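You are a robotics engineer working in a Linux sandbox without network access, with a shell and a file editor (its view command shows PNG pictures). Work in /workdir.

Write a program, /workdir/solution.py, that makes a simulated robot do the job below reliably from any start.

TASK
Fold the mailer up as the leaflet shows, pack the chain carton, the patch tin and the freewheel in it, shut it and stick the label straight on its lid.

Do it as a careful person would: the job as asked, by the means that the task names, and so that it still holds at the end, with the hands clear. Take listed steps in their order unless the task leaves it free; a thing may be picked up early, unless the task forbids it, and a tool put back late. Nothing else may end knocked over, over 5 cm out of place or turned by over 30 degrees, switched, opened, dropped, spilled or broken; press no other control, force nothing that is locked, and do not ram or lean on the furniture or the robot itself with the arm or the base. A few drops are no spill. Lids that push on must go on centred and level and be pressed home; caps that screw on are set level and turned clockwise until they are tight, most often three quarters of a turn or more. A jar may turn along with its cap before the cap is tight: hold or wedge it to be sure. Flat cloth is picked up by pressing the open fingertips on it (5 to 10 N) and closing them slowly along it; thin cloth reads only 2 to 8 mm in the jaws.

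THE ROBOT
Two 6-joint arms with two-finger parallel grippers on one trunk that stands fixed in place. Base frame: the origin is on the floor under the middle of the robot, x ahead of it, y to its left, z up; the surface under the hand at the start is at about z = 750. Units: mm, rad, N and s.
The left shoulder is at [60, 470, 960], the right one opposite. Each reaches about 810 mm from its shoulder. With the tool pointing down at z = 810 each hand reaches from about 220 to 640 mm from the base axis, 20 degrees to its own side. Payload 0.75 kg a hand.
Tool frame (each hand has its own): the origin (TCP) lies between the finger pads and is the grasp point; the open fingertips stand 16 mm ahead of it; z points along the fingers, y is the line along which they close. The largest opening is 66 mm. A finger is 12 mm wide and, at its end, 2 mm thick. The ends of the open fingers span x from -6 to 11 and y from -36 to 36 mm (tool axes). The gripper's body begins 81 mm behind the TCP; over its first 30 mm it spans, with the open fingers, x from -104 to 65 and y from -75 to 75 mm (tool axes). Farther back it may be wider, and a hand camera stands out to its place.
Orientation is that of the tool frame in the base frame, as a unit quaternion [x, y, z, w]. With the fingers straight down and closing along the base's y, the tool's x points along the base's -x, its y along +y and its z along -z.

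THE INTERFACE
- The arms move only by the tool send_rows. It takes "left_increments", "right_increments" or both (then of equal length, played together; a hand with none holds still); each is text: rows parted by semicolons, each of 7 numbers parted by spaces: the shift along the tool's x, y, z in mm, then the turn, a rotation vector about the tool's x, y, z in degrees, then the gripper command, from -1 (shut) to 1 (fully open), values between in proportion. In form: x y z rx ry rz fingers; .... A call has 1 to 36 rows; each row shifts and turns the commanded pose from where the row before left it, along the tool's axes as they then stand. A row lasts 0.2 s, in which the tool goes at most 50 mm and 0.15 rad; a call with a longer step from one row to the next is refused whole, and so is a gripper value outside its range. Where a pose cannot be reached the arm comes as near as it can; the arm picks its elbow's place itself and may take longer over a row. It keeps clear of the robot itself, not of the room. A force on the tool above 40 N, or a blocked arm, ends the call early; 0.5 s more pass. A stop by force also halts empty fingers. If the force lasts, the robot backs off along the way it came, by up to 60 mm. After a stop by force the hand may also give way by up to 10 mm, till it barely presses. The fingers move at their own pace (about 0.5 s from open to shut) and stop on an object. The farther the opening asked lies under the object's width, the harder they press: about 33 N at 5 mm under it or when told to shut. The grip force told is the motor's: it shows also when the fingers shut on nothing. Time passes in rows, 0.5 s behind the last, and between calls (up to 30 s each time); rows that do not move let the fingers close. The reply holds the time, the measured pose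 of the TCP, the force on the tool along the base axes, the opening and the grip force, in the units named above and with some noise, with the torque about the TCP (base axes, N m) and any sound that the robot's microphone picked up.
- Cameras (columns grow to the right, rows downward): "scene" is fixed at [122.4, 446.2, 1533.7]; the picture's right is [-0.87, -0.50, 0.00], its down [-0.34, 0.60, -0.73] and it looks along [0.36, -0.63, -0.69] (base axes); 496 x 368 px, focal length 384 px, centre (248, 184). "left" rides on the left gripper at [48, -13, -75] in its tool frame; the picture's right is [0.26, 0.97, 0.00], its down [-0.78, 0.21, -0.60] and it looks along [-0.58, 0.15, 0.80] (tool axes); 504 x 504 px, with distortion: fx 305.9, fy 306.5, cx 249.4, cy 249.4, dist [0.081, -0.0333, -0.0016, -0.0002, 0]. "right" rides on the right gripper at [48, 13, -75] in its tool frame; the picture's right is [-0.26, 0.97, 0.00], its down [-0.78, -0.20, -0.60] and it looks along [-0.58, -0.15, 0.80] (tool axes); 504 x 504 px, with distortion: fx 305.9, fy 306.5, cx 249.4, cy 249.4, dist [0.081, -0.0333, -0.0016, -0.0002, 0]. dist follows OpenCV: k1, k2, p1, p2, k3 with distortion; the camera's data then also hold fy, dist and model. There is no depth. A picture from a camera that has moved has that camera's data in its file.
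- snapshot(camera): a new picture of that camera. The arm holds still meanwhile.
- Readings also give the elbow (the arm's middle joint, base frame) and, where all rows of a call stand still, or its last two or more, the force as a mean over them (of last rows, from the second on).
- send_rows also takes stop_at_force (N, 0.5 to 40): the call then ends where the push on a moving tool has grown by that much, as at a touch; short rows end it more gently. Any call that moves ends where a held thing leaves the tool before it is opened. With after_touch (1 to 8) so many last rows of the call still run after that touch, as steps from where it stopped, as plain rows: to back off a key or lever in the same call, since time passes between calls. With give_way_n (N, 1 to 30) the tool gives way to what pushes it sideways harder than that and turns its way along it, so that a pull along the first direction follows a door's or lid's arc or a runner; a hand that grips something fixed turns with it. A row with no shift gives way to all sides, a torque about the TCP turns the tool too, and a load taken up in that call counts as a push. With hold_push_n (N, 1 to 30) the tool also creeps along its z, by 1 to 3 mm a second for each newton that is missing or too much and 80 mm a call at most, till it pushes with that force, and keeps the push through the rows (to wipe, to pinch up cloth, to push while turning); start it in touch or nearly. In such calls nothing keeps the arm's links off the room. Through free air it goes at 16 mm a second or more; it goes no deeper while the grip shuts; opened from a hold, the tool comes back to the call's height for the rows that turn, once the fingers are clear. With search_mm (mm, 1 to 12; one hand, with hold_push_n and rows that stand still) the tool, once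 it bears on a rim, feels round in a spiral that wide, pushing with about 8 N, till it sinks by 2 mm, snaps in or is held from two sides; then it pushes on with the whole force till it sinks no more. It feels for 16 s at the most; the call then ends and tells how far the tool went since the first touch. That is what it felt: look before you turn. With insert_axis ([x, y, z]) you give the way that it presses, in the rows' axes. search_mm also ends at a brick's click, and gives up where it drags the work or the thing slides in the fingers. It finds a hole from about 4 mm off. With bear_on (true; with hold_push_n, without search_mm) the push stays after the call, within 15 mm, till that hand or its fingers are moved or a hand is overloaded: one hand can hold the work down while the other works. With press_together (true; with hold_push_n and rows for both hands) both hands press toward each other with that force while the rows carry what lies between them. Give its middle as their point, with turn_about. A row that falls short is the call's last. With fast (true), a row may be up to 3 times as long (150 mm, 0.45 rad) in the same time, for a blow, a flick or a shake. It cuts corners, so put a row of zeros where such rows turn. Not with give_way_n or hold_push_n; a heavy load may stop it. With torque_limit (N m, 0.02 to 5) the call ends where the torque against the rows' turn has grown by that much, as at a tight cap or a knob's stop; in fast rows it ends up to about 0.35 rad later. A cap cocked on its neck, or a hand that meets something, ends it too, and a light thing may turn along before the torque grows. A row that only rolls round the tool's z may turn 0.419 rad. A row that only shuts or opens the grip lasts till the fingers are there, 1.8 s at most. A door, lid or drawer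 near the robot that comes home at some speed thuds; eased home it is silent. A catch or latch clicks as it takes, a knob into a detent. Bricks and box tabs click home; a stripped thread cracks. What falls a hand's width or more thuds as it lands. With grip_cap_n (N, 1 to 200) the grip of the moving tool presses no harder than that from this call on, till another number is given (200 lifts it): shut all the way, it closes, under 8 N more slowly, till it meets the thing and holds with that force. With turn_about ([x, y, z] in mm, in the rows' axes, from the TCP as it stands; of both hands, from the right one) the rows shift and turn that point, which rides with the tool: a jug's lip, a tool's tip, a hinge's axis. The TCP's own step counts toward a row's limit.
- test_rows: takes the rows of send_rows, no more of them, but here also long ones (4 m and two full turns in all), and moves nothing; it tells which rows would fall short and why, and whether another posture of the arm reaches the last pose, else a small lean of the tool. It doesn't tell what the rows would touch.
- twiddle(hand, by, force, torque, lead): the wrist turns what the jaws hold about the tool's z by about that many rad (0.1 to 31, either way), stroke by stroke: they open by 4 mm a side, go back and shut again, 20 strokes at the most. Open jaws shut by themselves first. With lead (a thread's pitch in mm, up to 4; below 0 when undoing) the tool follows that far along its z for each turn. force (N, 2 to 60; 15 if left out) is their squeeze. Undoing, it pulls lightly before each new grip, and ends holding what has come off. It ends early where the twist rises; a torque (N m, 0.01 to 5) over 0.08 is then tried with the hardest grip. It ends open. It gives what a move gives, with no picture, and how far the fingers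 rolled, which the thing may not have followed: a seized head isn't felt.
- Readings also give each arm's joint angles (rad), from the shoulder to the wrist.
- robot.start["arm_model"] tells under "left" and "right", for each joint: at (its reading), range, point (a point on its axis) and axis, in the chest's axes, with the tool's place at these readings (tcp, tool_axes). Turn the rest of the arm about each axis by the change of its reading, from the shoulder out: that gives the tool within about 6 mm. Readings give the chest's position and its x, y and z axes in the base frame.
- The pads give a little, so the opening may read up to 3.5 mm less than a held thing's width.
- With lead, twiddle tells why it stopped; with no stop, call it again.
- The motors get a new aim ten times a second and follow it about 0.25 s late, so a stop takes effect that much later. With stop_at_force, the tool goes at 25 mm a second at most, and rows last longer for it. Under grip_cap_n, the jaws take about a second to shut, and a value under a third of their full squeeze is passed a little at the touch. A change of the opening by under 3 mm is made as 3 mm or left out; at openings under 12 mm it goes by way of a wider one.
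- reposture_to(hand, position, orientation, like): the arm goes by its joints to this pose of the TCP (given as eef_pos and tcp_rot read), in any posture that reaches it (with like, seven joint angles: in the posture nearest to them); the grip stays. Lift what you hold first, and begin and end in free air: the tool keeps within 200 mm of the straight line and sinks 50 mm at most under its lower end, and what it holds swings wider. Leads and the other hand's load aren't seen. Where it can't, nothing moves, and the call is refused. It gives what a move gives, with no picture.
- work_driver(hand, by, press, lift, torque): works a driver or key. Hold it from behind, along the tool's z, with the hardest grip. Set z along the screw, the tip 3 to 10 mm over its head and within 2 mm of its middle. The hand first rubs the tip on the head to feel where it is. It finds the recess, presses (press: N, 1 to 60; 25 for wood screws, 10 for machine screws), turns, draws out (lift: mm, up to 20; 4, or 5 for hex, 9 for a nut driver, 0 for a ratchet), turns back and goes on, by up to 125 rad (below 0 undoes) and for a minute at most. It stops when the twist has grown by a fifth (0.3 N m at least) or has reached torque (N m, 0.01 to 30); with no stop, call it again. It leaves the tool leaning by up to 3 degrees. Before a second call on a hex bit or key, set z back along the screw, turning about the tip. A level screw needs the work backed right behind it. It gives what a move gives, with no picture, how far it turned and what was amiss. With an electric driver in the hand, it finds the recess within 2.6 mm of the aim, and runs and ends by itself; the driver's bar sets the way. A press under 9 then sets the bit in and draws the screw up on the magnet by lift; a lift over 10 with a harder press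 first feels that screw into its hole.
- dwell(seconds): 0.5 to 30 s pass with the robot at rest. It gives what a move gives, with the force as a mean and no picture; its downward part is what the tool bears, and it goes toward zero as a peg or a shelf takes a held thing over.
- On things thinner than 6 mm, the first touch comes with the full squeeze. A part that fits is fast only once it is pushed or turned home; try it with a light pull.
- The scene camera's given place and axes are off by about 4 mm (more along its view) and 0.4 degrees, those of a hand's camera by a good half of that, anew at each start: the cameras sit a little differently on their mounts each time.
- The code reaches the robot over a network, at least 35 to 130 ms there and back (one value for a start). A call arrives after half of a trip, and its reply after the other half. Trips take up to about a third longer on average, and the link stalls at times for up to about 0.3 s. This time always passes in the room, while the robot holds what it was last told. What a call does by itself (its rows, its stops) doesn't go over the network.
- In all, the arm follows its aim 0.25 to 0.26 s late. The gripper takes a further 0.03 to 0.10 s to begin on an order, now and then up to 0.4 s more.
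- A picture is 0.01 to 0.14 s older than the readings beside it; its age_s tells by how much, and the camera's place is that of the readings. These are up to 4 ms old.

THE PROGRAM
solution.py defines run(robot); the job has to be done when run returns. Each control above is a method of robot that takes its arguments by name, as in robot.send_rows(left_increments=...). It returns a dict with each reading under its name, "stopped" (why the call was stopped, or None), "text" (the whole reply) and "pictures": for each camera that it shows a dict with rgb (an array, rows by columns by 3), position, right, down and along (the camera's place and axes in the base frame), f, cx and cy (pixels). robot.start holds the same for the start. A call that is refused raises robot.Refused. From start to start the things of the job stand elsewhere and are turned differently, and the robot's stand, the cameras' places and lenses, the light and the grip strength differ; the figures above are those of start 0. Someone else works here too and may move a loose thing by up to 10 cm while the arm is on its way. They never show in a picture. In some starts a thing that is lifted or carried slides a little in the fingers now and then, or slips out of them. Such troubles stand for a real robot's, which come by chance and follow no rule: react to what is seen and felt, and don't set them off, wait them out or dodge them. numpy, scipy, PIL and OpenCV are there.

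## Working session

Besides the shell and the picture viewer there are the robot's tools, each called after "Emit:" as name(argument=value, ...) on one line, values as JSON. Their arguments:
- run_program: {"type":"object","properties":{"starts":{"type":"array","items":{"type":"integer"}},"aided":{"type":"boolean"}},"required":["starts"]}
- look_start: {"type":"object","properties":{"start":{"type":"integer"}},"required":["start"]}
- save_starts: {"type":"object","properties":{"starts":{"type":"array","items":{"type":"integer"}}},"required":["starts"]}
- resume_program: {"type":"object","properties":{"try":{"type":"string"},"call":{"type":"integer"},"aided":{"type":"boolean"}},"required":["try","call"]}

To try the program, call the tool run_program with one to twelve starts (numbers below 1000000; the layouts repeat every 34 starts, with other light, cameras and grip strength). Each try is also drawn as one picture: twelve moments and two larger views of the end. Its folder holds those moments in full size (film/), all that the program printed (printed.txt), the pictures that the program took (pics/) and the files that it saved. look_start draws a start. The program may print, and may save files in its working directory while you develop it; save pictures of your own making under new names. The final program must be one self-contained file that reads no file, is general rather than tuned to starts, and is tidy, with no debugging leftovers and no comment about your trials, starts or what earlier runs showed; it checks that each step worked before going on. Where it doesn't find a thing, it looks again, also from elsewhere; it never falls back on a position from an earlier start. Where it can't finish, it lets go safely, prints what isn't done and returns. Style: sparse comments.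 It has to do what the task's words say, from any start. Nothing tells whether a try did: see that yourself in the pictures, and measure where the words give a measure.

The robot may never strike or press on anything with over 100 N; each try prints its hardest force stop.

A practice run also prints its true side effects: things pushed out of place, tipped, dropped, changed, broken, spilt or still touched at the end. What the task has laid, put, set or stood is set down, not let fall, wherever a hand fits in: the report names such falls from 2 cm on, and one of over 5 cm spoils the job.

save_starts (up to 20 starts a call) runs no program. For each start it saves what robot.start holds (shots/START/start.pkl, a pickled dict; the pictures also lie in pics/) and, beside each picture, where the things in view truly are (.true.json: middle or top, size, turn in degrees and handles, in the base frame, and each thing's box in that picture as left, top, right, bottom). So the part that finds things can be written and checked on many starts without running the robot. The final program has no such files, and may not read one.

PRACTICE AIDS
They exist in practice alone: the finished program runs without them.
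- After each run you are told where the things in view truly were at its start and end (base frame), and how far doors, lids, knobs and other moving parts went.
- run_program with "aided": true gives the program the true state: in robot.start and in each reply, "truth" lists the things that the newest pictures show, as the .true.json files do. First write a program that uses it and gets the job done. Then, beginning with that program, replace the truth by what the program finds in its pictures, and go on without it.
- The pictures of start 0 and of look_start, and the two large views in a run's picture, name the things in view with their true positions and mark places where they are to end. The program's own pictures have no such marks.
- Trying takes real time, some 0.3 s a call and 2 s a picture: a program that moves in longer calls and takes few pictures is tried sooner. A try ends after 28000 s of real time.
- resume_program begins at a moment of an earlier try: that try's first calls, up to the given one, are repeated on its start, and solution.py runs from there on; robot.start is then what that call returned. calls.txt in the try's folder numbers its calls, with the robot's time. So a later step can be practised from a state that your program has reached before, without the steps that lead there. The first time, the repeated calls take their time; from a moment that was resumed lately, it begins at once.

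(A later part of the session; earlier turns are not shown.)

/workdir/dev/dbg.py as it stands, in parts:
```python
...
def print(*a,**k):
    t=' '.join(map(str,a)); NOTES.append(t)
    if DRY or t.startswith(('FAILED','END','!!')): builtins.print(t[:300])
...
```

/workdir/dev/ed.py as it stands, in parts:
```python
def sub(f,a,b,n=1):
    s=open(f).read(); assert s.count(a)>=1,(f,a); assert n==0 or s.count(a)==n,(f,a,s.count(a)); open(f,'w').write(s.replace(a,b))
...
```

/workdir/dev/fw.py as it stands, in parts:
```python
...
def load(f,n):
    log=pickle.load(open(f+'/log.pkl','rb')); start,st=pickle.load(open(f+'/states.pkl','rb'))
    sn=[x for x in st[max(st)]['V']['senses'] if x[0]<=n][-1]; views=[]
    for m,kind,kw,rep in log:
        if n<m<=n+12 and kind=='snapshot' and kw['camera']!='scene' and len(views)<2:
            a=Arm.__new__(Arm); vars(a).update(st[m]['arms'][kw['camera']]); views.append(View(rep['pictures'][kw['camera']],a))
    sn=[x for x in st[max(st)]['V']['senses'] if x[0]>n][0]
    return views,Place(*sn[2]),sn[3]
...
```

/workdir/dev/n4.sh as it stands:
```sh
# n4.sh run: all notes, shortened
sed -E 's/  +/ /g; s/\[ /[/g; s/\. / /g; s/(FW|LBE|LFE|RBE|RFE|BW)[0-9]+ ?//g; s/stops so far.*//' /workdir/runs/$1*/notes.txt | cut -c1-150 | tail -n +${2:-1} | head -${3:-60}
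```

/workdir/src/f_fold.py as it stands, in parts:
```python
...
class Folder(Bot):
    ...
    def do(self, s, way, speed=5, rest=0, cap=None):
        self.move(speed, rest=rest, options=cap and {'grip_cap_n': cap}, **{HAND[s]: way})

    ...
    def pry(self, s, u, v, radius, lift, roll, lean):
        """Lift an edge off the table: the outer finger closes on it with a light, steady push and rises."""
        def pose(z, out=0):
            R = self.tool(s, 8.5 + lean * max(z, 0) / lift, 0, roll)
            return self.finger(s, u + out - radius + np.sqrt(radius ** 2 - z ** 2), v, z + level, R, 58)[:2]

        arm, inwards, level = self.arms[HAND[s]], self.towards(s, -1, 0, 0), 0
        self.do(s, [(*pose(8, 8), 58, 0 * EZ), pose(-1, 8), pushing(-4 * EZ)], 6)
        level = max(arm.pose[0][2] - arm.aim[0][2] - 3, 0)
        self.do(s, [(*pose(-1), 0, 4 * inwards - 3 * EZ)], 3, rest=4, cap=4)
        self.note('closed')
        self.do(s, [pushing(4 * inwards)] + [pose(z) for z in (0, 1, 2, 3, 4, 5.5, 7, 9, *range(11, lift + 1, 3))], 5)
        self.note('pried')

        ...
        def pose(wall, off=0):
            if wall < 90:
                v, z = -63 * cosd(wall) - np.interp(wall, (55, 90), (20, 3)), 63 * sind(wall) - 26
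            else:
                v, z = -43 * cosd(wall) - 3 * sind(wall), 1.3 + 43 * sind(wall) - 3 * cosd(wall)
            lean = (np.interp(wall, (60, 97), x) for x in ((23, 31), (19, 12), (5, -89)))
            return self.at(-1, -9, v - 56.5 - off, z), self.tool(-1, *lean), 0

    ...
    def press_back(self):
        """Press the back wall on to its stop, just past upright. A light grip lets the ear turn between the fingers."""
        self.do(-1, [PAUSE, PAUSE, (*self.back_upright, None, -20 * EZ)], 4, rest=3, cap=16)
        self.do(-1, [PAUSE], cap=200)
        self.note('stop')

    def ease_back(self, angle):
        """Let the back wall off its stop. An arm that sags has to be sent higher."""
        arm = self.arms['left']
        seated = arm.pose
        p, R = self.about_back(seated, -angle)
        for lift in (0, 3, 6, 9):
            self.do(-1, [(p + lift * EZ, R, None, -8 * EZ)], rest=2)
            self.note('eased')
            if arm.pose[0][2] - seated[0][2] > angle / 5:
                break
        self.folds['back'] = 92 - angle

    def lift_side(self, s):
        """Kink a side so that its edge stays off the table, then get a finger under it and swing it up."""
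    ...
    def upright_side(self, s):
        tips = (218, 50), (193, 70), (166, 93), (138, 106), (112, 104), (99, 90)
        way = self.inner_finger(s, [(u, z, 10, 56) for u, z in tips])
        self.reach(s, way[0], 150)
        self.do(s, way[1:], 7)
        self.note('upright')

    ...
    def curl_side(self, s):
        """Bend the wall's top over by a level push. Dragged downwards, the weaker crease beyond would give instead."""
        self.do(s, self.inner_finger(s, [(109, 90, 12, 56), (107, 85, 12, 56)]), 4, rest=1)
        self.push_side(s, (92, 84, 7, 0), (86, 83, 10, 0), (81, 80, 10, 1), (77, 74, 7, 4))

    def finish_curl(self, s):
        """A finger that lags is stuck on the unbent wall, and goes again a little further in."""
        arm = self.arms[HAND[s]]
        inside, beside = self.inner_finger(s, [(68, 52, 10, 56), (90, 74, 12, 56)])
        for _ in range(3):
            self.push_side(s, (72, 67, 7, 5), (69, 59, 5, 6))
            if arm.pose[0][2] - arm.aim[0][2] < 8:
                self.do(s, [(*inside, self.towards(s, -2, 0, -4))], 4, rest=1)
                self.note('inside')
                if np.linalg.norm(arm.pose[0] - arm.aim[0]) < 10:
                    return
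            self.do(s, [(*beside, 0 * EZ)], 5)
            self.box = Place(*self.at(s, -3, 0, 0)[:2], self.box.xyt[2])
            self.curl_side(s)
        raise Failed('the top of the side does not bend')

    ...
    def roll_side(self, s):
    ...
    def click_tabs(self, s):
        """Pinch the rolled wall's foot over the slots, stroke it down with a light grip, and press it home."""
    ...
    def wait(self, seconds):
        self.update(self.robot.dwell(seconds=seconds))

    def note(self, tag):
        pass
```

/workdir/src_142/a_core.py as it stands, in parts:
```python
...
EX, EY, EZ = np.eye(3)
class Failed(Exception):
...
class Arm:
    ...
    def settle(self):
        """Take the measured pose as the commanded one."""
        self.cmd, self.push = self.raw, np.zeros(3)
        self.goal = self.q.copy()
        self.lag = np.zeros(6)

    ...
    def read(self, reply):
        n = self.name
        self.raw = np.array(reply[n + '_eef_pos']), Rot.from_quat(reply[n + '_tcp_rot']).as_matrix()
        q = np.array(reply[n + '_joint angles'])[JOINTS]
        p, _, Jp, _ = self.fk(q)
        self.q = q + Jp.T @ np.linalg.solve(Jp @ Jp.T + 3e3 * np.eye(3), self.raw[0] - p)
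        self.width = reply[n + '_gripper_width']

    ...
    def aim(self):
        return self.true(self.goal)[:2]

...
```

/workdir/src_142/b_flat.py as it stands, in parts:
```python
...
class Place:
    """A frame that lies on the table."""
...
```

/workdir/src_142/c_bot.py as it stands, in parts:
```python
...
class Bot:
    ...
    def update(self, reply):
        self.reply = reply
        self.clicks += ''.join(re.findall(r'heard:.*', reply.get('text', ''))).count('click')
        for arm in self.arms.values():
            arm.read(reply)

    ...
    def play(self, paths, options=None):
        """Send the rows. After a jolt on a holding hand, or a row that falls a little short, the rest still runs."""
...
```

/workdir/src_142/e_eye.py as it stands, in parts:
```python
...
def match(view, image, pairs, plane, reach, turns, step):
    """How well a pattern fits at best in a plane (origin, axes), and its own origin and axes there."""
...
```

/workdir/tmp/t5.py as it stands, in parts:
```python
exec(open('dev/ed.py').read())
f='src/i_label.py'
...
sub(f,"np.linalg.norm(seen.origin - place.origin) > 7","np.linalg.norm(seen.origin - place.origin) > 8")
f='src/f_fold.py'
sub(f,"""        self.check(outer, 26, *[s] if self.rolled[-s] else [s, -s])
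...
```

View /workdir/tmp/m.png

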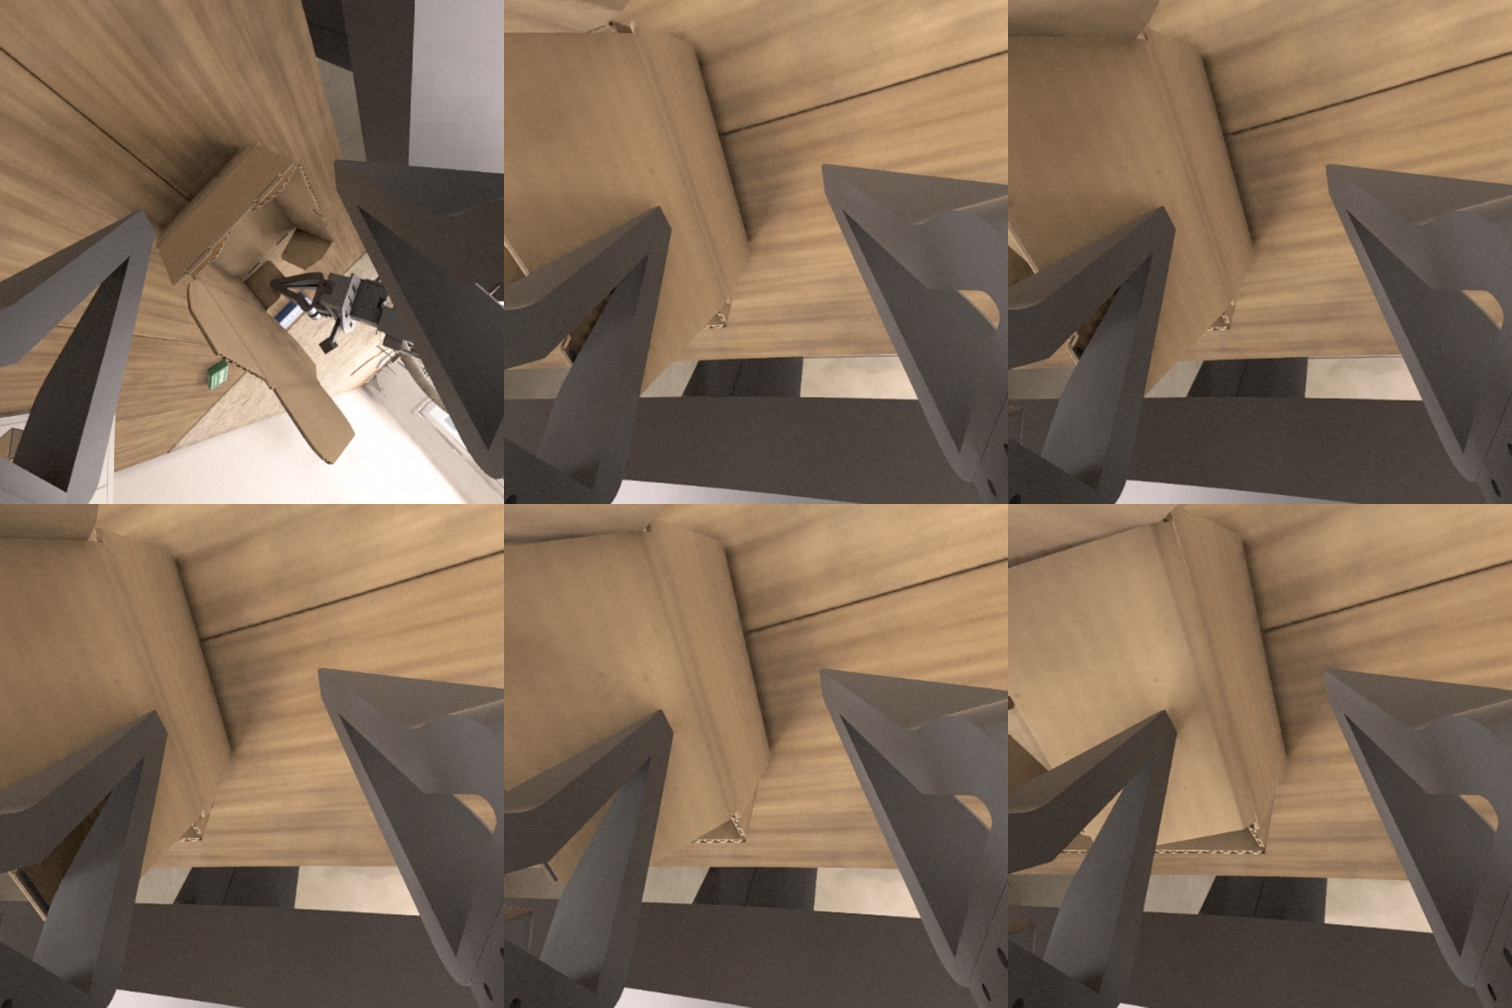

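```bash
cd /workdir && python - <<'E'
exec(open('dev/ed.py').read())
sub('src/f_fold.py','''            if arm.pose[0][2] - seated[0][2] > angle / 5:
                break
        self.folds''','''            if arm.pose[0][2] - seated[0][2] > angle / 5:
                break
        else:
            self.do(-1, [(p,)])
        self.folds''')
sub('src/f_fold.py','if arm.pose[0][2] - arm.aim[0][2] < 8:','if arm.pose[0][2] - arm.aim[0][2] < 6:')
E
cat > dev/e61.py <<'E'
QUIET=()
@guarded
def run(b,robot,V):
    b.upright_side(1)
    b.press_back()
    b.curl_side(1)
    b.ease_back(3)
    b.finish_curl(1)
    b.roll_side(1)
    b.click_tabs(1)
    print('!! clicks',b.clicks)
E
python - <<'E'
import pickle
st,S=pickle.load(open('/workdir/runs/144_start339/states.pkl','rb'))
print(S[266]['mem']['box'],S[262]['mem']['box'],S[267]['mem']['box'])
E
cat >> dev/e61.py <<'E'
E
sed -i 's/^    b.upright_side(1)/    b.box=Place(*BOX)\n    b.upright_side(1)/' dev/e61.py
python - <<'E'
import pickle
st,S=pickle.load(open('/workdir/runs/144_start339/states.pkl','rb'))
open('/workdir/dev/e61.py','a').write('BOX=%r\n'%(S[267]['mem']['box'][1].tolist(),))
E
python dev/mk.py dev/e61.py 144_start339 266
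```

```text
('P', array([356.5       , -30.5       ,  -1.59697627])) ('P', array([357.        , -32.5       ,  -1.61879288])) ('P', array([356.4053052 , -32.47143476,  -1.59697627]))
144_start339 266
```

Emit:
resume_program(try="144_start339", call=266, aided=true)

```text
start 339: the program ran to its end; ended at 882 s after 46 calls; force stops 0; side effects: spares box left back ear is still touched; spares box right inner is still touched; picture: runs/146_start339/film.png
truly, at the start (base frame, mm): mailer middle [329.0, -145.0, 751.0], turned -118.0 degrees; chain carton middle [473.0, 114.0, 759.0], turned -71.0 degrees; mailer inside top [332.0, -147.0, 753.0], turned -118.0 degrees; patch tin middle [609.0, 244.0, 758.0], turned 51.0 degrees; freewheel middle [275.0, 234.0, 758.0], turned -99.0 degrees; label middle [536.0, -489.0, 825.0], turned -115.0 degrees; mailer left front ear middle [306.0, -3.0, 751.0], turned to -0.0 degrees (shut 90.0, open 0.0); mailer right back ear middle [352.0, -287.0, 751.0], turned to 0.0 degrees (shut 90.0, open 0.0); mailer back wall middle [407.0, -186.0, 751.0], turned to -0.0 degrees (shut 90.0, open 0.0); mailer right outer wall middle [271.0, -255.0, 751.0], turned to -0.0 degrees (shut 90.0, open 0.0); mailer right wall top middle [254.0, -286.0, 751.0], turned to 0.0 degrees (shut 90.0, open 0.0); mailer left inner wall middle [420.0, 27.0, 751.0], turned to 0.0 degrees (shut 90.0, open 0.0); mailer left wall top middle [404.0, -3.0, 751.0], turned to 0.0 degrees (shut 90.0, open 0.0); mailer right lid wing middle [434.0, -319.0, 751.0], turned to 0.0 degrees (shut 90.0, open 0.0); mailer left outer wall middle [387.0, -34.0, 751.0], turned to -0.0 degrees (shut 90.0, open 0.0); mailer lid middle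 [483.0, -226.0, 751.0], turned to -0.0 degrees (shut 90.0, open 0.0)
truly, at the end (base frame, mm): mailer middle [355.0, -32.0, 754.0], turned -87.0 degrees; chain carton middle [423.0, 294.0, 759.0], turned 180.0 degrees; mailer inside top [359.0, -32.0, 756.0], turned -87.0 degrees; patch tin middle [609.0, 244.0, 758.0], turned 51.0 degrees; freewheel middle [541.0, 283.0, 758.0], turned -96.0 degrees; label middle [536.0, -489.0, 825.0], turned -115.0 degrees; mailer left back ear middle [388.0, 62.0, 790.0], turned to 84.7 degrees (shut 90.0, open 0.0); mailer right inner wall middle [358.0, -155.0, 818.0], turned to 70.1 degrees (shut 90.0, open 0.0); mailer left outer wall middle [349.0, 93.0, 754.0], turned to 0.7 degrees (shut 90.0, open 0.0); mailer left front ear middle [311.0, 57.0, 787.0], turned to 89.2 degrees (shut 90.0, open 0.0); mailer right front ear middle [319.0, -125.0, 787.0], turned to 85.7 degrees (shut 90.0, open 0.0); mailer right back ear middle [396.0, -120.0, 790.0], turned to 89.5 degrees (shut 90.0, open 0.0); mailer right wall top middle [360.0, -177.0, 794.0], turned to 32.0 degrees (shut 90.0, open 0.0); mailer right outer wall middle [360.0, -151.0, 773.0], turned to 36.3 degrees (shut 90.0, open 0.0); mailer left lid wing middle [427.0, 77.0, 873.0], turned to 0.3 degrees (shut 90.0, open 0.0); mailer left wall top middle [348.0, 128.0, 755.0], turned to 1.0 degrees (shut 90.0, open 0.0)
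truly, parts that move: mailer left front ear turns from 90 (shut) to 0 (open) degrees: -0 at the start, -0 to 89.4 on the way, 89.2 at the end; mailer right back ear turns from 90 (shut) to 0 (open) degrees: 0 at the start, 0 to 113.1 on the way, 89.5 at the end; mailer back wall turns from 90 (shut) to 0 (open) degrees: -0 at the start, -0 to 87.4 on the way, 87 at the end; mailer right outer wall turns from 90 (shut) to 0 (open) degrees: -0 at the start, -0 to 91.1 on the way, 36.3 at the end; mailer right wall top turns from 90 (shut) to 0 (open) degrees: 0 at the start, 0 to 60.8 on the way, 32 at the end; mailer left inner wall turns from 90 (shut) to 0 (open) degrees: 0 at the start, 0 to 0 on the way, -0 at the end; mailer left wall top turns from 90 (shut) to 0 (open) degrees: 0 at the start, 0 to 1.1 on the way, 1 at the end; mailer right lid wing turns from 90 (shut) to 0 (open) degrees: 0 at the start, -5.2 to 0.7 on the way, -1.5 at the end
!! clicks 0
END 312 881.6 [355 -32 754 y-87 t2] LBE85 LFE89 RBE90 RFE86 RIW70 ROW36 RWT32
```

```bash
cd /workdir && sed 's/stops so far.*//' runs/146_start339/notes.txt | cut -c1-170
```

```text
268 upright r [126.9  -0.9  87.5] e[0.3 0.5 2.4] F[ 6 -5  2] w56 [357 -30 752 y-91 t1] LBE87 LFE89 RFE90 RIW16 ROW84 RWT4 
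270 stop l [-93.4  25.   34.7] e[-3.  -4.6 -3.4] F[-3 -3 24] w2 [356 -28 751 y-91 t0] LBE89 LFE89 RFE90 RIW16 RLW-5 ROW84 RWT3 
272 curl r [101.7  -1.   72. ] e[-2.7  0.4  3.8] F[12 -4  8] w55 [356 -28 751 y-91 t0] LBE89 LFE89 RBE111 RFE94 RIW33 RLW-5 ROW91 RWT34 
273 eased l [-94.4  26.3  35.5] e[-0.6 -1.  -1. ] F[-5 -3  1] w2 [355 -27 751 y-92 t0] LBE89 LFE89 RBE111 RFE95 RIW30 ROW91 RWT41 
274 eased l [-95.1  26.3  35.3] e[-1.3 -0.9 -4.2] F[ 2  2 -2] w2 [355 -26 751 y-92 t0] LBE89 LFE89 RBE111 RFE95 RIW30 ROW91 RWT41 
275 eased l [-95.9  26.2  35.6] e[-2.1 -1.1 -6.9] F[ 5  4 -4] w2 [355 -26 751 y-91 t0] LBE89 LFE89 RBE111 RFE95 RIW29 ROW91 RWT41 
276 curl r [91.7 -0.6 60.6] e[-4.7  0.8  7.4] F[ 9 -5 10] w56 [356 -24 751 y-91 t0] LBE89 LFE89 RBE113 RFE100 RIW45 ROW91 RWT59 
279 curl r [98.9 -4.  72.1] e[-5.4 -2.6  3.8] F[ 5 -3  4] w56 [354 -24 752 y-92 t1] LBE90 LFE89 RBE102 RFE91 RIW31 ROW84 RWT50 
280 curl r [90.9 -3.  58.4] e[-5.5 -1.6  5.2] F[ 6 -4  9] w56 [354 -23 752 y-92 t0] LBE90 LFE89 RBE102 RFE98 RIW51 ROW91 RWT58 
281 inside r [93.  -2.6 54. ] e[-5.6 -1.1  6.9] F[ 3 -6  8] w56 [354 -23 752 y-92 t0] LBE90 LFE89 RBE102 RFE96 RIW73 ROW91 RWT51 
283 curl r [87.   0.2 43.2] e[-2.9  1.9  6. ] F[ 2 -2  5] w54 [354 -24 753 y-92 t1] LBE90 LFE89 RBE98 RFE89 RIW92 ROW88 RWT45 
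285 squeezed r [82.3 -0.9 29.7] e[-4.7  3.1 10.7] F[-11   6   2] w29 [351 -29 753 y-91 t1] LBE87 LFE89 RBE93 RFE89 RIW113 ROW90 RWT39 
   tab u58.8 z13.2
286 low r [83.8 -3.  19.2] e[-4.2  1.   5.2] F[-12   5  -5] w35 [350 -34 753 y-90 t1] LBE85 LFE89 RBE93 RFE89 RIW114 ROW90 RWT37 
   tab u58.3 z13.7
287 low r [87.5 -2.7 21.5] e[-0.5  1.3  4.5] F[-10   5  -3] w26 [350 -34 754 y-90 t2] LBE86 LFE89 RBE91 RFE90 RIW118 ROW90 RWT42 
   tab u66.5 z9.1
288 low r [89.  -2.6 22.3] e[1.  1.4 2.3] F[-5  2 -6] w21 [351 -32 755 y-91 t2] LBE86 LFE89 RBE90 RFE90 RIW118 ROW90 RWT48 
   tab u71.9 z6.8
289 low r [91.1 -3.2 24.1] e[3.  0.8 1.1] F[ 1  1 -5] w14 [351 -32 756 y-91 t2] LBE87 LFE89 RBE90 RFE90 RIW121 ROW90 RWT51 
   tab u79.6 z4.7
290 low r [88.5  0.9 20.3] e[ 0.5  4.9 10.3] F[1 0 4] w12 [354 -27 753 y-91 t1] LBE88 LFE89 RBE90 RFE90 RIW124 ROW90 RWT51 
   tab u82.2 z4.4
293 push r [92.3 -4.9 18.6] e[ 4.3 -0.9  0.6] F[-3  0 18] w9 [350 -29 753 y-91 t1] LBE87 LFE89 RBE90 RFE90 RIW120 ROW90 RWT60 
   tab u86.9 z3.3
294 low r [91.6 -3.4 14.2] e[3.6 0.6 0.2] F[ 2 -1  4] w8 [352 -29 753 y-91 t2] LBE88 LFE89 RBE90 RFE90 RIW121 ROW90 RWT59 
   tab u86.9 z3.5
295 low r [91.7 -3.  11.1] e[3.7 1.  1.1] F[ 6 -5  5] w8 [353 -29 753 y-90 t2] LBE87 LFE89 RBE90 RFE90 RIW121 ROW90 RWT59 
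   tab u87.0 z3.5
298 push r [90.6 -3.1 24. ] e[2.6 0.9 6. ] F[-1  0 28] w8 [354 -27 753 y-89 t1] LBE87 LFE89 RBE90 RFE90 RIW119 ROW90 RWT61 
   tab u86.9 z3.3
299 low r [91.9 -3.8 14.7] e[3.9 0.2 0.7] F[-1 -1  5] w8 [356 -29 753 y-89 t2] LBE86 LFE89 RBE90 RFE90 RIW121 ROW90 RWT59 
   tab u87.0 z3.5
300 low r [91.6 -3.8 12. ] e[3.6 0.2 2. ] F[ 3 -2  7] w9 [356 -28 754 y-89 t1] LBE86 LFE89 RBE90 RFE90 RIW121 ROW90 RWT59 
   tab u86.9 z3.5
303 push r [94.5 -7.6 15.2] e[ 6.5 -3.6 -2.8] F[ 1 -3 18] w9 [352 -31 754 y-89 t1] LBE85 LFE89 RBE90 RFE90 RIW119 ROW90 RWT61 
   tab u86.9 z3.3
304 low r [92.5 -4.7 14.4] e[ 4.5 -0.7  0.4] F[ 7 -4  5] w9 [357 -29 754 y-88 t1] LBE86 LFE89 RBE90 RFE90 RIW121 ROW90 RWT58 
   tab u86.9 z3.5
305 low r [91.8 -4.3 10.7] e[ 3.8 -0.3  0.7] F[ 4 -3  4] w9 [359 -28 754 y-87 t1] LBE86 LFE89 RBE90 RFE90 RIW121 ROW90 RWT58 
   tab u86.9 z3.5
308 push r [95.6 -9.4 10.4] e[ 7.6 -5.4 -7.6] F[-5  1 13] w9 [355 -31 754 y-87 t2] LBE84 LFE89 RBE90 RFE90 RIW119 ROW90 RWT61 
   tab u87.0 z3.3
311 push r [96.  -3.4 64.3] e[ 8.   0.6 -3.7] F[-4  9 22] w0 [356 -31 754 y-87 t1] LBE84 LFE89 RBE90 RFE85 RIW87 ROW34 RWT36 
   tab u89.4 z68.5
!! clicks 0
END 312 881.6 [355 -32 754 y-87 t2] LBE85 LFE89 RBE90 RFE86 RIW70 ROW36 RWT32
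```

```bash
cd /workdir && cat > dev/fw.py <<'E'
import pickle,sys,glob,re,numpy as np
for a in sys.argv[1:]:
  for run in sorted(glob.glob('runs/'+a)):
    notes={}
    for l in open(run+'/notes.txt',errors='ignore'):
        m=re.match(r'(\d+) (\w+) ([lr])',l)
        if m: notes[int(m[1])]=m[2][:3]
    on=False; o=run[5:].replace('_start',':'); c=0
    for n,k,_,r in pickle.load(open(run+'/log.pkl','rb')):
        if notes.get(n) in('pin','upr'): on=True
        if not on or n not in notes or notes[n] in('tur','fre','eas','low','pin'): continue
        T={t['name']:t for t in r.get('truth',[])}; m=T.get('mailer'); fw=T.get('mailer front wall',{}).get('now')
        e=T.get('mailer right front ear') or T.get('mailer left front ear')
        if fw is None and e and m:
            y=np.radians(m['yaw']); d=np.array(e['centre'])-m['centre']; v=-np.sin(y)*d[0]+np.cos(y)*d[1]+56.5
            fw=np.degrees(np.arctan2(d[2],-v))-40
        o+=' %s%s/%s'%(notes[n][0],'%d'%fw if fw else '?','%d'%T['mailer right wall top']['now'] if 'mailer right wall top' in T else '?'); c+=1
        if c>8: break
    print(o)
E
python dev/fw.py '144_*' '146_*' '132_*'; awk '$1>=176 && $1<=192' runs/144_start340/notes.txt | cut -c1-200; python - <<'E'
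import pickle
for n,k,a,r in pickle.load(open('/workdir/runs/144_start339/log.pkl','rb')):
    if 178<=n<=184: print(n,k,r['clock'],r['right_eef_pos'],r['right_force'],r['left_eef_pos'],[l for l in r['text'].split('\n') if not l.startswith(('left','right','chest','clock'))])
E
```

```text
144:319 s88/? u87/7 s86/7 c85/33 c86/90 i86/91 c86/99 s87/78 p86/81
144:330 s87/? u86/3 s87/3 c86/35 c86/88 i86/90 c87/98 s87/79 p88/80
144:331 s88/? u87/-1 s88/0 c88/47 c87/97 i87/98 c88/99 s87/69 p86/80
144:332 s88/? u87/4 s87/4 c87/30 c87/87 i87/96 c88/98 s86/77 p87/80
144:333 s87/? u87/3 s86/3 c87/19 c86/69 i87/76 c86/90 s84/79 p89/82
144:334 s87/? u85/5 s85/5 c85/40 c87/91 i87/97 c86/98 s84/69 p87/80
144:335 s88/? u86/3 s87/3 c85/26 c85/82 i86/93 c86/97 s86/76 p87/80
144:336 s88/? u88/3 s88/3 c89/20 c89/64 i89/78 c87/84 s88/74 p88/79
144:337 s88/? u86/3 s88/3 c86/36 c86/88 i86/98 c86/98 s86/69 p88/79
144:338 s88/? u86/3 s87/3 c88/30 c87/86 i87/97 c87/98 s88/71 p89/80
144:339 s72/? u72/3 s72/3 c72/35 c73/59 i72/49 c73/44 s75/38 p82/60
144:340 s87/? u85/3 s85/2 c85/17 c85/69 i85/83 c85/93 s85/75 p88/81
146:339 u72/3 s72/3 c72/34 c70/58 c70/50 c71/57 i71/51 c72/45 s73/38
132:256 s89/? u88/3 s88/3 c87/36 c88/82 i88/88 c89/97 s86/76 p87/80
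132:257 s88/? u88/3 s88/3 c87/27 c86/75 i86/95 c86/97 s86/69 p85/80
132:262 s88/? u88/5 s90/5 c87/35 c88/87 i89/90 c89/98 s88/73 p89/82
132:264 s88/? u87/8 s87/7 c85/46 c85/92 i85/90 c87/98 s86/69 p87/80
132:265 s91/? u91/3 s90/3 c89/30 c91/87 i91/97 c90/98 s90/83 p90/80
132:266 s88/? u86/6 s87/5 c87/34 c85/93 i85/98 c87/98 s87/75 p91/82
132:267 s87/? u84/4 s87/3 c86/41 c86/91 i86/94 c86/98 s86/73 p86/80
132:268 s88/? u87/0 s86/1 c87/55 c85/96 i86/93 c86/98 s87/80 p88/83
132:269 s89/? u87/4 s89/3 c87/49 c88/72 i89/73 c89/72 s90/66 p90/61
132:270 s89/? u89/3 s88/3 c87/39 c87/89 i89/98 c89/98 s88/73 p89/82
132:271 s88/? u86/-1 s88/-2 c88/47 c88/97 i89/94 c88/98 s87/70 p86/81
132:278 s90/? u90/4 s91/4 c88/43 c87/90 i87/96 c88/98 s89/74 p89/83
179 raise l [-90.1 -18.3  29.9] e[-0.1 -2.8  7.6] F[ 5  4 10] w2 [358 -40 751 y-92 t0] FW70 LBE102 LFE88 RBE102 
187 == t498 v2 s0.19 err [ 1.  -1.5 -0.5]  | [356 -40 752 y-90 t0] LFE-6 RBE102 stops so far: 1, the hardest at 40 N
192 over l [  9.6 -17.3  27.2] e[0.6 1.1 5.7] F[-3 -6 10] w0 [359 -39 751 y-91 t0] FW152 LBE102 LFE-49 RBE102 RFE-48 stops so far: 1, the hardest at 40 N
178 send_rows 458.1 [372.8, -97.6, 779.4] [2.1, 1.8, 2.8] [353.1, 260.0, 927.5] []
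179 send_rows 460.2 [373.1, -97.1, 770.3] [-6.5, -5.6, 18.7] [353.0, 260.0, 927.7] []
180 send_rows 464.0 [373.3, -97.1, 770.2] [-4.8, -5.4, 19.5] [221.4, -32.1, 785.8] []
181 send_rows 471.4 [375.7, -96.9, 770.2] [-2.0, -2.3, 16.2] [334.1, -25.8, 791.6] []
182 dwell 472.1 [376.8, -97.2, 770.8] [-2.1, -1.4, -0.5] [334.1, -26.2, 791.7] ['stops so far: 1, the hardest at 40 N', 'stopped (right hand): the force on the tool passed its limit at 40 N (the readings are from after the stop); the commanded pose is now the measured one']
183 send_rows 474.9 [376.7, -97.1, 770.8] [-1.5, -0.8, 0.9] [258.9, -26.3, 812.6] ['stops so far: 1, the hardest at 40 N']
184 send_rows 481.8 [357.6, -258.6, 941.3] [7.8, 2.1, -1.9] [352.7, 257.3, 933.0] ['stops so far: 1, the hardest at 40 N']
```

```bash
cd /workdir && cp src_142/f_fold.py src/f_fold.py && awk '$1>=228 && $1<=345 || /!!/' runs/144_start340/notes.txt | sed 's/stops so far.*//' | cut -c1-165 | head -48; grep -n "wait(" src/*.py
```

```text
228 closed r [200.5 -15.    5.4] e[4.9 0.  2.1] F[ 18 -13  24] w61 [359 -37 751 y-91 t0] FW88 LBE102 LFE90 RFE91 
229 pried r [173.2 -13.   50.1] e[-5.6  2.1  1.8] F[ 0 -1 -5] w36 [359 -37 751 y-91 t0] FW88 LBE102 LFE90 RFE91 
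231 side r [201.8 -13.6  16.1] e[-0.3  1.4 -1.2] F[-2  2  2] w58 [359 -37 751 y-91 t0] FW88 LBE102 LFE90 
232 swung r [127.1 -12.6 118.4] e[-1.1  2.4 -0.1] F[ 2 -2 -6] w58 [360 -37 751 y-91 t0] FW88 LBE102 LFE90 RFE91 
233 under r [123.6 -12.3  40.8] e[ 0.8  3.4 -1.9] F[-3  5 -6] w58 [360 -37 751 y-91 t0] LBE102 LFE90 RBE102 RFE91 
234 side r [ 57.4 -14.3  63.5] e[ 1.1  2.4 -1.6] F[ 8 -3  2] w58 [360 -37 751 y-91 t0] FW88 LBE102 LFE90 RBE102 RFE99 
244 == t707 v4 s0.19 err [-0.5 -1.5 -0.5] RI+5 | [361 -38 752 y-91 t0] FW88 LFE90 RBE102 RFE91 
252 == t716 v4 s0.19 err [-0.5 -1.  -0.5] RI+5 | [361 -38 752 y-91 t0] FW88 LFE90 RBE102 RFE91 
!! 252 lift_side (1,): the right outer has sprung back
263 == t730 v4 s0.19 err [-0.5 -1.  -0.8]  | [361 -38 752 y-91 t0] LFE90 RBE102 RFE91 
268 closed r [203.3 -13.8   5.4] e[7.7 1.3 2.1] F[18 -8 20] w59 [362 -39 751 y-91 t0] FW88 LBE102 LFE90 RFE91 
269 pried r [174.1 -15.2  49.2] e[-4.8 -0.1  0.9] F[ 2 -1 -6] w46 [362 -38 751 y-91 t0] FW88 LBE102 LFE90 RFE91 RIW3 RWT-2 
271 side r [202.6 -14.4  16.6] e[ 0.5  0.6 -0.7] F[3 0 9] w58 [362 -38 751 y-91 t0] FW88 LBE102 LFE90 RIW2 RWT-2 
272 swung r [130.7 -14.4 115.8] e[ 2.5  0.6 -2.6] F[ 2 -3 -6] w59 [362 -37 751 y-91 t0] FW88 LBE102 LFE90 RFE91 RIW48 ROW28 RWT14 
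273 under r [122.9 -14.6  40.8] e[ 0.2  1.1 -2. ] F[-4  7 -6] w58 [362 -37 751 y-91 t0] LBE102 LFE90 RBE102 RFE91 RIW19 ROW6 
274 side r [ 58.  -15.6  63.6] e[ 1.6  1.1 -1.4] F[ 6 -3  2] w58 [362 -37 751 y-91 t0] FW88 LBE102 LFE90 RBE102 RFE97 ROW6 
284 == t794 v4 s0.21 err [ 0.  -1.5 -0.5] RI-14 | [362 -37 752 y-91 t0] FW88 LFE90 RBE102 RFE91 RIW19 ROW6 
292 == t802 v4 s0.21 err [-0.5 -1.5 -0.5] RI-14 | [362 -37 752 y-91 t0] FW88 LFE90 RBE102 RFE91 RIW19 ROW6 
!! 292 lift_side (1,): the right outer has sprung back
303 == t817 v4 s0.21 err [-0.5 -1.5 -0.5] RI-9 | [362 -37 752 y-91 t0] FW88 LFE90 RBE102 RFE91 RIW19 ROW6 
310 survey {'patch': (514, 170, 43), 'freew': (384, 250, 0), 'chain': (592, 262, 1)}
314 side r [200.9 -14.4  17. ] e[-1.3  0.6 -0.3] F[-2  2  3] w58 [363 -40 751 y-91 t0] FW88 LBE102 LFE90 RFE91 RIW19 ROW6 
315 swung r [128.1 -13.6 115.6] e[-0.1  1.4 -2.9] F[ 1 -1 -7] w58 [363 -40 751 y-91 t0] FW88 LBE102 LFE90 RFE91 RIW38 ROW40 RWT9 
316 under r [122.7 -14.2  38.5] e[-0.1  1.5 -4.2] F[-3  7 -7] w58 [363 -40 751 y-91 t0] LBE102 LFE90 RBE102 RFE91 RIW22 ROW28 
317 side r [ 66.4 -12.2  61.2] e[10.1  4.5 -3.8] F[21 -9  7] w60 [364 -40 751 y-91 t0] FW88 LBE102 LFE90 RFE111 RIW22 ROW91 
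323 == t880 v2 s0.19 err [-1.  -1.  -0.5] RI-16 | [365 -40 752 y-91 t0] FW88 LFE90 RBE102 RFE91 RIW22 ROW48 
339 == t918 v2 s0.18 err [-1.  -2.  -0.1] RI-16 | [356 -32 752 y-90 t0] LBE102 LFE90 RBE102 RFE91 RIW22 ROW47 
339 centred r [220.1  -8.3 169.8] e[-0.6 -1.9  4.8] F[-1 -1  4] w66 [356 -32 752 y-90 t0] LBE102 LFE90 RBE102 RFE91 RIW22 ROW47 
343 pinched l [-100.    96.    37.5] e[-1.7  1.8  3.1] F[ 8 13  1] w2 [357 -30 751 y-90 t0] FW88 LBE79 RBE102 RFE84 RIW22 ROW44 
344 turned l [-101.9   62.5   53.2] e[-3.6  4.6  1.7] F[ 8 10 -2] w2 [357 -30 751 y-90 t0] FW88 LBE77 LFE90 RBE102 RFE84 ROW44 
src/f_fold.py:162:        self.wait(6)
src/f_fold.py:189:        self.wait(2)
src/f_fold.py:209:        self.wait(15)
src/f_fold.py:226:        self.wait(10)
src/f_fold.py:253:                self.wait(8)
src/f_fold.py:306:        self.wait(4)
src/f_fold.py:364:        self.wait(6)
src/f_fold.py:480:    def wait(self, seconds):
src/g_lid.py:56:        self.wait(6)
src/g_lid.py:80:        self.wait(12)
src/g_lid.py:151:        self.wait(5)
```

```bash
cd /workdir && cat > dev/prystat.py <<'E'
import glob,re,sys,collections
rows=[]
for f in sorted(sum((glob.glob('runs/%s/notes.txt'%a) for a in sys.argv[1:]),[])):
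    L=open(f,errors='ignore').read().split('\n')
    for a,b in zip(L,L[1:]):
        m=re.match(r'(\d+) closed ([lr]) \[(.*?)\] e\[(.*?)\] F\[(.*?)\] w(\d+)',a); n=re.match(r'\d+ pried [lr] .*? w(\d+)',b)
        if not(m and n): continue
        p,e,F=([float(x) for x in m[i].split()] for i in (3,4,5)); S=m[2].upper()
        g=lambda k,l:int((re.search(S+k+r'(-?\d+)',l) or [0,0])[1])
        if abs(p[0])>160: kind='side'; ang=g('IW',b)+g('WT',b)+g('OW',b)
        else: kind='ear'; k='BE' if p[1]>0 else 'FE'; ang=g(k,b); kind+='2' if g(k,a)>3 else '1'
        rows.append((kind,S,int(m[6]),ang,p[2],e[2],F[2],abs(e[0]),f.split('/')[1],m[1]))
for kind in('side','ear1','ear2'):
    R=[r for r in rows if r[0]==kind]; print(kind,len(R),'fails',sum(r[3]<15 for r in R))
    c=collections.Counter((r[2],r[3]<15) for r in R); print('  ',' '.join('w%d:%d/%d'%(w,c[w,True],c[w,True]+c[w,False]) for w in sorted({r[2] for r in R})))
    for r in R:
        if r[3]<15: print('    ',r)
E
python dev/prystat.py '121_*' '123_*' '132_*' '137_*' '144_*'
```

```text
side 95 fails 11
   w43:0/1 w45:0/1 w47:0/2 w48:0/3 w49:2/9 w50:1/4 w51:1/10 w52:2/20 w53:2/14 w54:0/12 w55:0/8 w56:0/6 w57:0/2 w59:1/1 w60:1/1 w61:1/1
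     ('side', 'R', 49, -5, 3.4, 0.1, 21.0, 6.9, '121_start232', '206')
     ('side', 'R', 52, -5, 4.4, 1.1, 19.0, 7.0, '121_start236', '246')
     ('side', 'R', 52, -5, 4.8, 1.5, 19.0, 8.0, '123_start256', '206')
     ('side', 'R', 51, -5, 5.0, 1.7, 18.0, 8.8, '123_start258', '240')
     ('side', 'R', 60, 0, 4.6, 1.3, 16.0, 5.9, '123_start265', '205')
     ('side', 'R', 49, -5, 3.4, 0.2, 16.0, 7.3, '132_start268', '208')
     ('side', 'R', 50, -6, 3.8, 0.5, 14.0, 7.3, '132_start271', '193')
     ('side', 'R', 53, -5, 3.7, 0.4, 13.0, 7.3, '137_start312', '210')
     ('side', 'R', 53, -4, 4.1, 0.8, 18.0, 7.0, '144_start331', '212')
     ('side', 'R', 61, 0, 5.4, 2.1, 24.0, 4.9, '144_start340', '228')
     ('side', 'R', 59, 1, 5.4, 2.1, 20.0, 7.7, '144_start340', '268')
ear1 155 fails 4
   w48:2/6 w49:0/9 w50:1/13 w51:1/32 w52:0/24 w53:0/13 w54:0/26 w55:0/8 w56:0/12 w57:0/4 w58:0/5 w59:0/2 w60:0/1
     ('ear1', 'R', 48, 4, 3.8, 0.6, 5.0, 6.2, '121_start232', '110')
     ('ear1', 'R', 51, 9, 3.9, 0.7, 6.0, 5.4, '121_start237', '110')
     ('ear1', 'R', 48, 7, 3.5, 0.4, 6.0, 6.5, '123_start262', '106')
     ('ear1', 'R', 50, 8, 3.7, 0.5, 6.0, 6.4, '123_start266', '110')
ear2 154 fails 0
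   w36:0/1 w38:0/1 w44:0/1 w46:0/1 w47:0/2 w48:0/20 w49:0/31 w50:0/19 w51:0/10 w52:0/22 w53:0/14 w54:0/11 w55:0/8 w56:0/7 w57:0/2 w58:0/2 w64:0/1 w66:0/1
```

```bash
cd /workdir && python - <<'E'
exec(open('dev/ed.py').read())
sub('src/f_fold.py','''        self.do(s, [(*pose(-1), 0, 4 * inwards - 3 * EZ)], 3, rest=4, cap=4)
        self.note('closed')
''','''        for down in (3, 0, -2):
            self.do(s, [(*pose(-1), 0, 4 * inwards - down * EZ)], 3, rest=4, cap=4)
            self.note('closed')
            if arm.width < 58:
                break
''')
sub('src/f_fold.py','''    def wait(self, seconds):
        self.update(self.robot.dwell(seconds=seconds))
''','''    def wait(self, seconds):
        """Hold on for a time. A jolt slackens the hands, so their push is taken up again."""
        holds = {h: [(arm.goal, arm.opening, arm.push)] * 3 for h, arm in self.arms.items()}
        for _ in range(3):
            began = self.reply['clock']
            self.update(self.robot.dwell(seconds=max(seconds, .5)))
            if not self.reply['stopped']:
                return
            seconds -= self.reply['clock'] - began - .5
            for arm in self.arms.values():
                arm.settle()
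            self.play(holds)
        raise Failed('the hands cannot keep their hold')
''')
E
cat > dev/labstat.py <<'E'
import pickle,sys,glob,re,numpy as np
from scipy.spatial.transform import Rotation as Rot
for a in sys.argv[1:]:
  for run in sorted(glob.glob('runs/'+a)):
    t=open(run+'/notes.txt',errors='ignore').read()
    ms=re.findall(r'(\d+) pinch ',t); g=re.findall(r'slant=(-?\d+)\), (\d+)',t)
    if not ms: continue
    n=int(ms[0]); log={x[0]:x for x in pickle.load(open(run+'/log.pkl','rb'))}; o=''
    lab=lambda k:next((x for x in log[k][3].get('truth',[]) if x['name']=='label'),None)
    l0=lab(n-2)
    if not l0: continue
    y=np.radians(l0['yaw']+90); R=np.array([[np.cos(y),np.sin(y),0],[-np.sin(y),np.cos(y),0],[0,0,1]])
    for k in (n-1,n,n+1):
        l=lab(k); r=log[k][3]; tip=np.array(r['right_eef_pos'])+Rot.from_quat(r['right_tcp_rot']).apply([4.7,0,16])
        o+=' | %s t%d tip%s'%(np.round(R@(np.array(l['centre'])-l0['centre'])).astype(int),l['tilt'],np.round(R@(tip-l['centre'])).astype(int)) if l else ' | -'
    print(run[5:].replace('_start',':'),g[-1],o, log[n][3]['right_gripper_width'])
E
python dev/labstat.py '107_*' '114_start180' '121_start21*' '144_*'
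```

```text
Traceback (most recent call last):
  File "/workdir/dev/labstat.py", line 16, in <module>
    print(run[5:].replace('_start',':'),g[-1],o, log[n][3]['right_gripper_width'])
                                        ~^^^^
IndexError: list index out of range
```

```bash
cd /workdir && sed -i "s/g=re.findall(r'slant=(-?\\\\d+)\\\\), (\\\\d+)',t)/g=re.findall(r'slant=(-?\\\\d+)\\\\), (\\\\d+)',t) or [0]/" dev/labstat.py && python dev/labstat.py '107_*' '114_start180' '121_start21*' '144_*'
```

```text
107:108 0  | [0 0 0] t0 tip[-123  367  -39] | [0 0 0] t0 tip[-123  367  -39] | [0 0 0] t0 tip[-123  367  -39] 8.5
107:112 ('-10', '60')  | [0 0 0] t0 tip[  0 398 -39] | [0 0 0] t0 tip[  0 397 -39] | [0 0 0] t0 tip[  0 397 -39] 8.3
107:113 ('-10', '55')  | [0 0 0] t0 tip[ 72 339 -41] | [0 0 0] t0 tip[ 72 339 -41] | [0 0 0] t0 tip[ 72 339 -41] 8.5
107:114 ('-20', '60')  | [0 0 0] t0 tip[172 451 -39] | [0 0 0] t0 tip[172 451 -39] | [0 0 0] t0 tip[172 451 -39] 8.6
107:117 ('0', '35')  | [0 0 0] t0 tip[-371  220  -37] | [0 0 0] t0 tip[-370  219  -37] | [0 0 0] t0 tip[-370  219  -37] 8.7
107:118 ('-10', '50')  | [0 0 0] t0 tip[ 57 397 -41] | [0 0 0] t0 tip[ 57 397 -41] | [0 0 0] t0 tip[ 57 397 -41] 8.6
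107:120 ('-50', '35')  | [0 0 0] t0 tip[-60 413 -45] | [0 0 0] t0 tip[-60 413 -45] | [0 0 0] t0 tip[-60 413 -45] 8.6
114:180 ('-10', '60')  | [0 0 0] t0 tip[  3 405 -36] | [0 0 0] t0 tip[  3 404 -36] | [0 0 0] t0 tip[  3 404 -36] 8.5
121:213 ('10', '35')  | [0 0 0] t0 tip[-291  149  -40] | [0 0 0] t0 tip[-291  149  -40] | [0 0 0] t0 tip[-291  149  -40] 8.6
121:215 ('-10', '60')  | [0 0 0] t0 tip[ 77 337 -39] | [0 0 0] t0 tip[ 77 337 -39] | [0 0 0] t0 tip[ 77 337 -39] 8.5
121:216 ('-30', '55')  | [0 0 0] t0 tip[185 454 -39] | [0 0 0] t0 tip[185 454 -39] | [0 0 0] t0 tip[185 454 -39] 8.4
121:217 ('-20', '60')  | [0 0 0] t0 tip[-26 423 -41] | [0 0 0] t0 tip[-26 423 -41] | [0 0 0] t0 tip[-26 423 -41] 8.5
121:218 ('-20', '35')  | [0 0 0] t0 tip[-125  336  -38] | [0 0 0] t0 tip[-125  336  -38] | [0 0 0] t0 tip[-125  336  -38] 8.6
121:219 ('0', '35')  | [0 0 0] t0 tip[-372  226  -37] | [0 0 0] t0 tip[-372  226  -37] | [0 0 0] t0 tip[-372  226  -37] 8.4
144:319 ('-20', '61')  | [0 0 0] t0 tip[-20 434 -39] | [0 0 0] t0 tip[-20 434 -39] | [0 0 0] t0 tip[-20 434 -39] 8.6
144:330 ('-30', '40')  | [0 0 0] t0 tip[ 21 385 -40] | [0 0 0] t0 tip[ 21 385 -40] | [0 0 0] t0 tip[ 21 385 -40] 8.4
144:331 ('20', '37')  | [0 0 0] t0 tip[-111  309  -39] | [0 0 0] t0 tip[-111  309  -39] | [0 0 0] t0 tip[-111  309  -39] 8.3
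144:332 ('10', '34')  | [0 0 0] t0 tip[-251  152  -37] | [0 0 0] t0 tip[-251  152  -37] | [0 0 0] t0 tip[-250  152  -37] 8.6
144:333 ('0', '43')  | [0 0 0] t0 tip[ 44 372 -41] | [0 0 0] t0 tip[ 44 372 -41] | [0 0 0] t0 tip[ 44 372 -41] 8.5
144:334 ('-40', '40')  | [0 0 0] t0 tip[ 32 399 -39] | [0 0 0] t0 tip[ 32 399 -39] | [0 0 0] t0 tip[ 32 399 -39] 8.4
144:335 ('-30', '34')  | [0 0 0] t0 tip[-133  372  -40] | [0 0 0] t0 tip[-133  372  -40] | [0 0 0] t0 tip[-133  372  -40] 8.5
144:336 ('20', '37')  | [0 0 0] t0 tip[-96 267 -43] | [0 0 0] t0 tip[-96 266 -43] | [0 0 0] t0 tip[-96 266 -43] 8.4
144:337 ('-10', '34')  | [0 0 0] t0 tip[-129  271  -39] | [0 0 0] t0 tip[-129  271  -39] | [0 0 0] t0 tip[-129  271  -39] 8.4
144:338 ('20', '40')  | [0 0 0] t0 tip[-109  343  -42] | [0 0 0] t0 tip[-109  343  -42] | [0 0 0] t0 tip[-109  343  -43] 8.5
144:340 ('20', '34')  | [0 0 0] t0 tip[-264  350  -39] | [0 0 0] t0 tip[-264  350  -39] | [0 0 0] t0 tip[-264  350  -39] 8.5
```

```bash
cd /workdir && sed -i 's/n=int(ms\[0\])/n=int(ms[-1])/' dev/labstat.py && python dev/labstat.py '107_start11[2348]' '114_start180' '121_start21[5-8]' '144_*' | cut -c1-170
```

```text
107:112 ('-10', '60')  | [0 0 0] t0 tip[-31  -3   4] | [ 7 -1 12] t0 tip[-30  -3   3] | [13  2 57] t63 tip[-14  -2  28] 0.0
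107:113 ('-10', '55')  | [0 0 0] t0 tip[-31  -1   0] | [ 8  1 11] t1 tip[-30  -5   1] | [14  3 57] t59 tip[-16  -3  25] 0.7
107:114 ('-20', '60')  | [0 0 0] t0 tip[-27  -6   5] | [3 0 8] t0 tip[-28 -10   1] | [13  3 59] t63 tip[-9 -4 27] 6.1
107:118 ('-10', '50')  | [0 0 0] t0 tip[-32  -7   3] | [5 0 9] t0 tip[-32 -10   2] | [17  5 59] t54 tip[-18  -9  25] 1.6
114:180 ('-10', '60')  | [0 0 0] t0 tip[-33  -2   4] | [ 7  0 12] t1 tip[-31  -5   2] | [11  4 58] t63 tip[-15  -4  28] 0.8
121:215 ('-10', '60')  | [0 0 0] t0 tip[-31   0   1] | [ 6  1 10] t1 tip[-30  -4  -1] | [12  3 59] t63 tip[-13  -2  25] 2.2
121:216 ('-30', '55')  | [0 0 0] t2 tip[-30  -8   6] | [3 0 2] t0 tip[-37 -10   3] | [21  2 55] t58 tip[-17  -4  31] 8.1
121:217 ('-20', '60')  | [0 0 0] t0 tip[-30   3  -3] | [2 0 5] t0 tip[-31  -1  -5] | [14  3 51] t63 tip[-14  -1  27] 8.5
121:218 ('-20', '35')  | [0 0 0] t0 tip[-30  10   6] | [5 0 4] t0 tip[-34  10   1] | [24  3 63] t40 tip[-26   7  26] 2.2
144:319 ('-20', '61')  | [0 0 0] t0 tip[-29   1  -3] | [ 4 -1  3] t0 tip[-33  -2  -4] | [15  1 50] t64 tip[-14  -1  29] 8.6
144:330 ('-30', '40')  | [0 0 0] t0 tip[-39  14  -4] | [ 3 -1  4] t0 tip[-41  12  -7] | [23  0 61] t45 tip[-29  14  22] 4.6
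144:331 ('20', '37')  | [0 0 0] t0 tip[-40 -17  -2] | [6 0 8] t1 tip[-41 -17  -2] | [22 -1 61] t43 tip[-31 -17  24] 0.2
144:332 ('10', '34')  | [0 0 0] t0 tip[-37  23   7] | [2 1 4] t0 tip[-39  25   5] | [23  0 59] t40 tip[-28  20  30] 3.1
144:333 ('0', '43')  | [0 0 0] t0 tip[-34  -1  -1] | [ 4 -1  2] t0 tip[-38  -2  -2] | [23  1 56] t48 tip[-25  -2  26] 5.0
144:334 ('-40', '40')  | [0 0 0] t0 tip[-16   2   9] | [ 3 -2  4] t0 tip[-18   2   8] | [22  3 60] t45 tip[-12  -3  33] 3.7
144:335 ('-30', '34')  | [0 0 0] t0 tip[-32   8  -2] | [ 3 -1  7] t0 tip[-31   8   0] | [22  1 60] t40 tip[-24   8  20] 0.2
144:336 ('20', '37')  | [0 0 0] t0 tip[-28 -17   6] | [8 1 9] t0 tip[-32 -18   4] | [25  1 63] t43 tip[-24 -15  27] 0.4
144:337 ('-10', '34')  | [0 0 0] t0 tip[-31  -2   3] | [3 0 7] t0 tip[-29  -2   3] | [22  0 65] t39 tip[-24  -2  20] 0.0
144:338 ('20', '40')  | [0 0 0] t0 tip[-23 -11   5] | [5 1 4] t0 tip[-26 -11   4] | [21  2 61] t46 tip[-17  -5  29] 3.6
144:340 ('20', '34')  | [0 0 0] t0 tip[-35  12  -1] | [ 3 -1  7] t0 tip[-34  13  -1] | [22 -2 61] t40 tip[-26  12  17] 0.5
```

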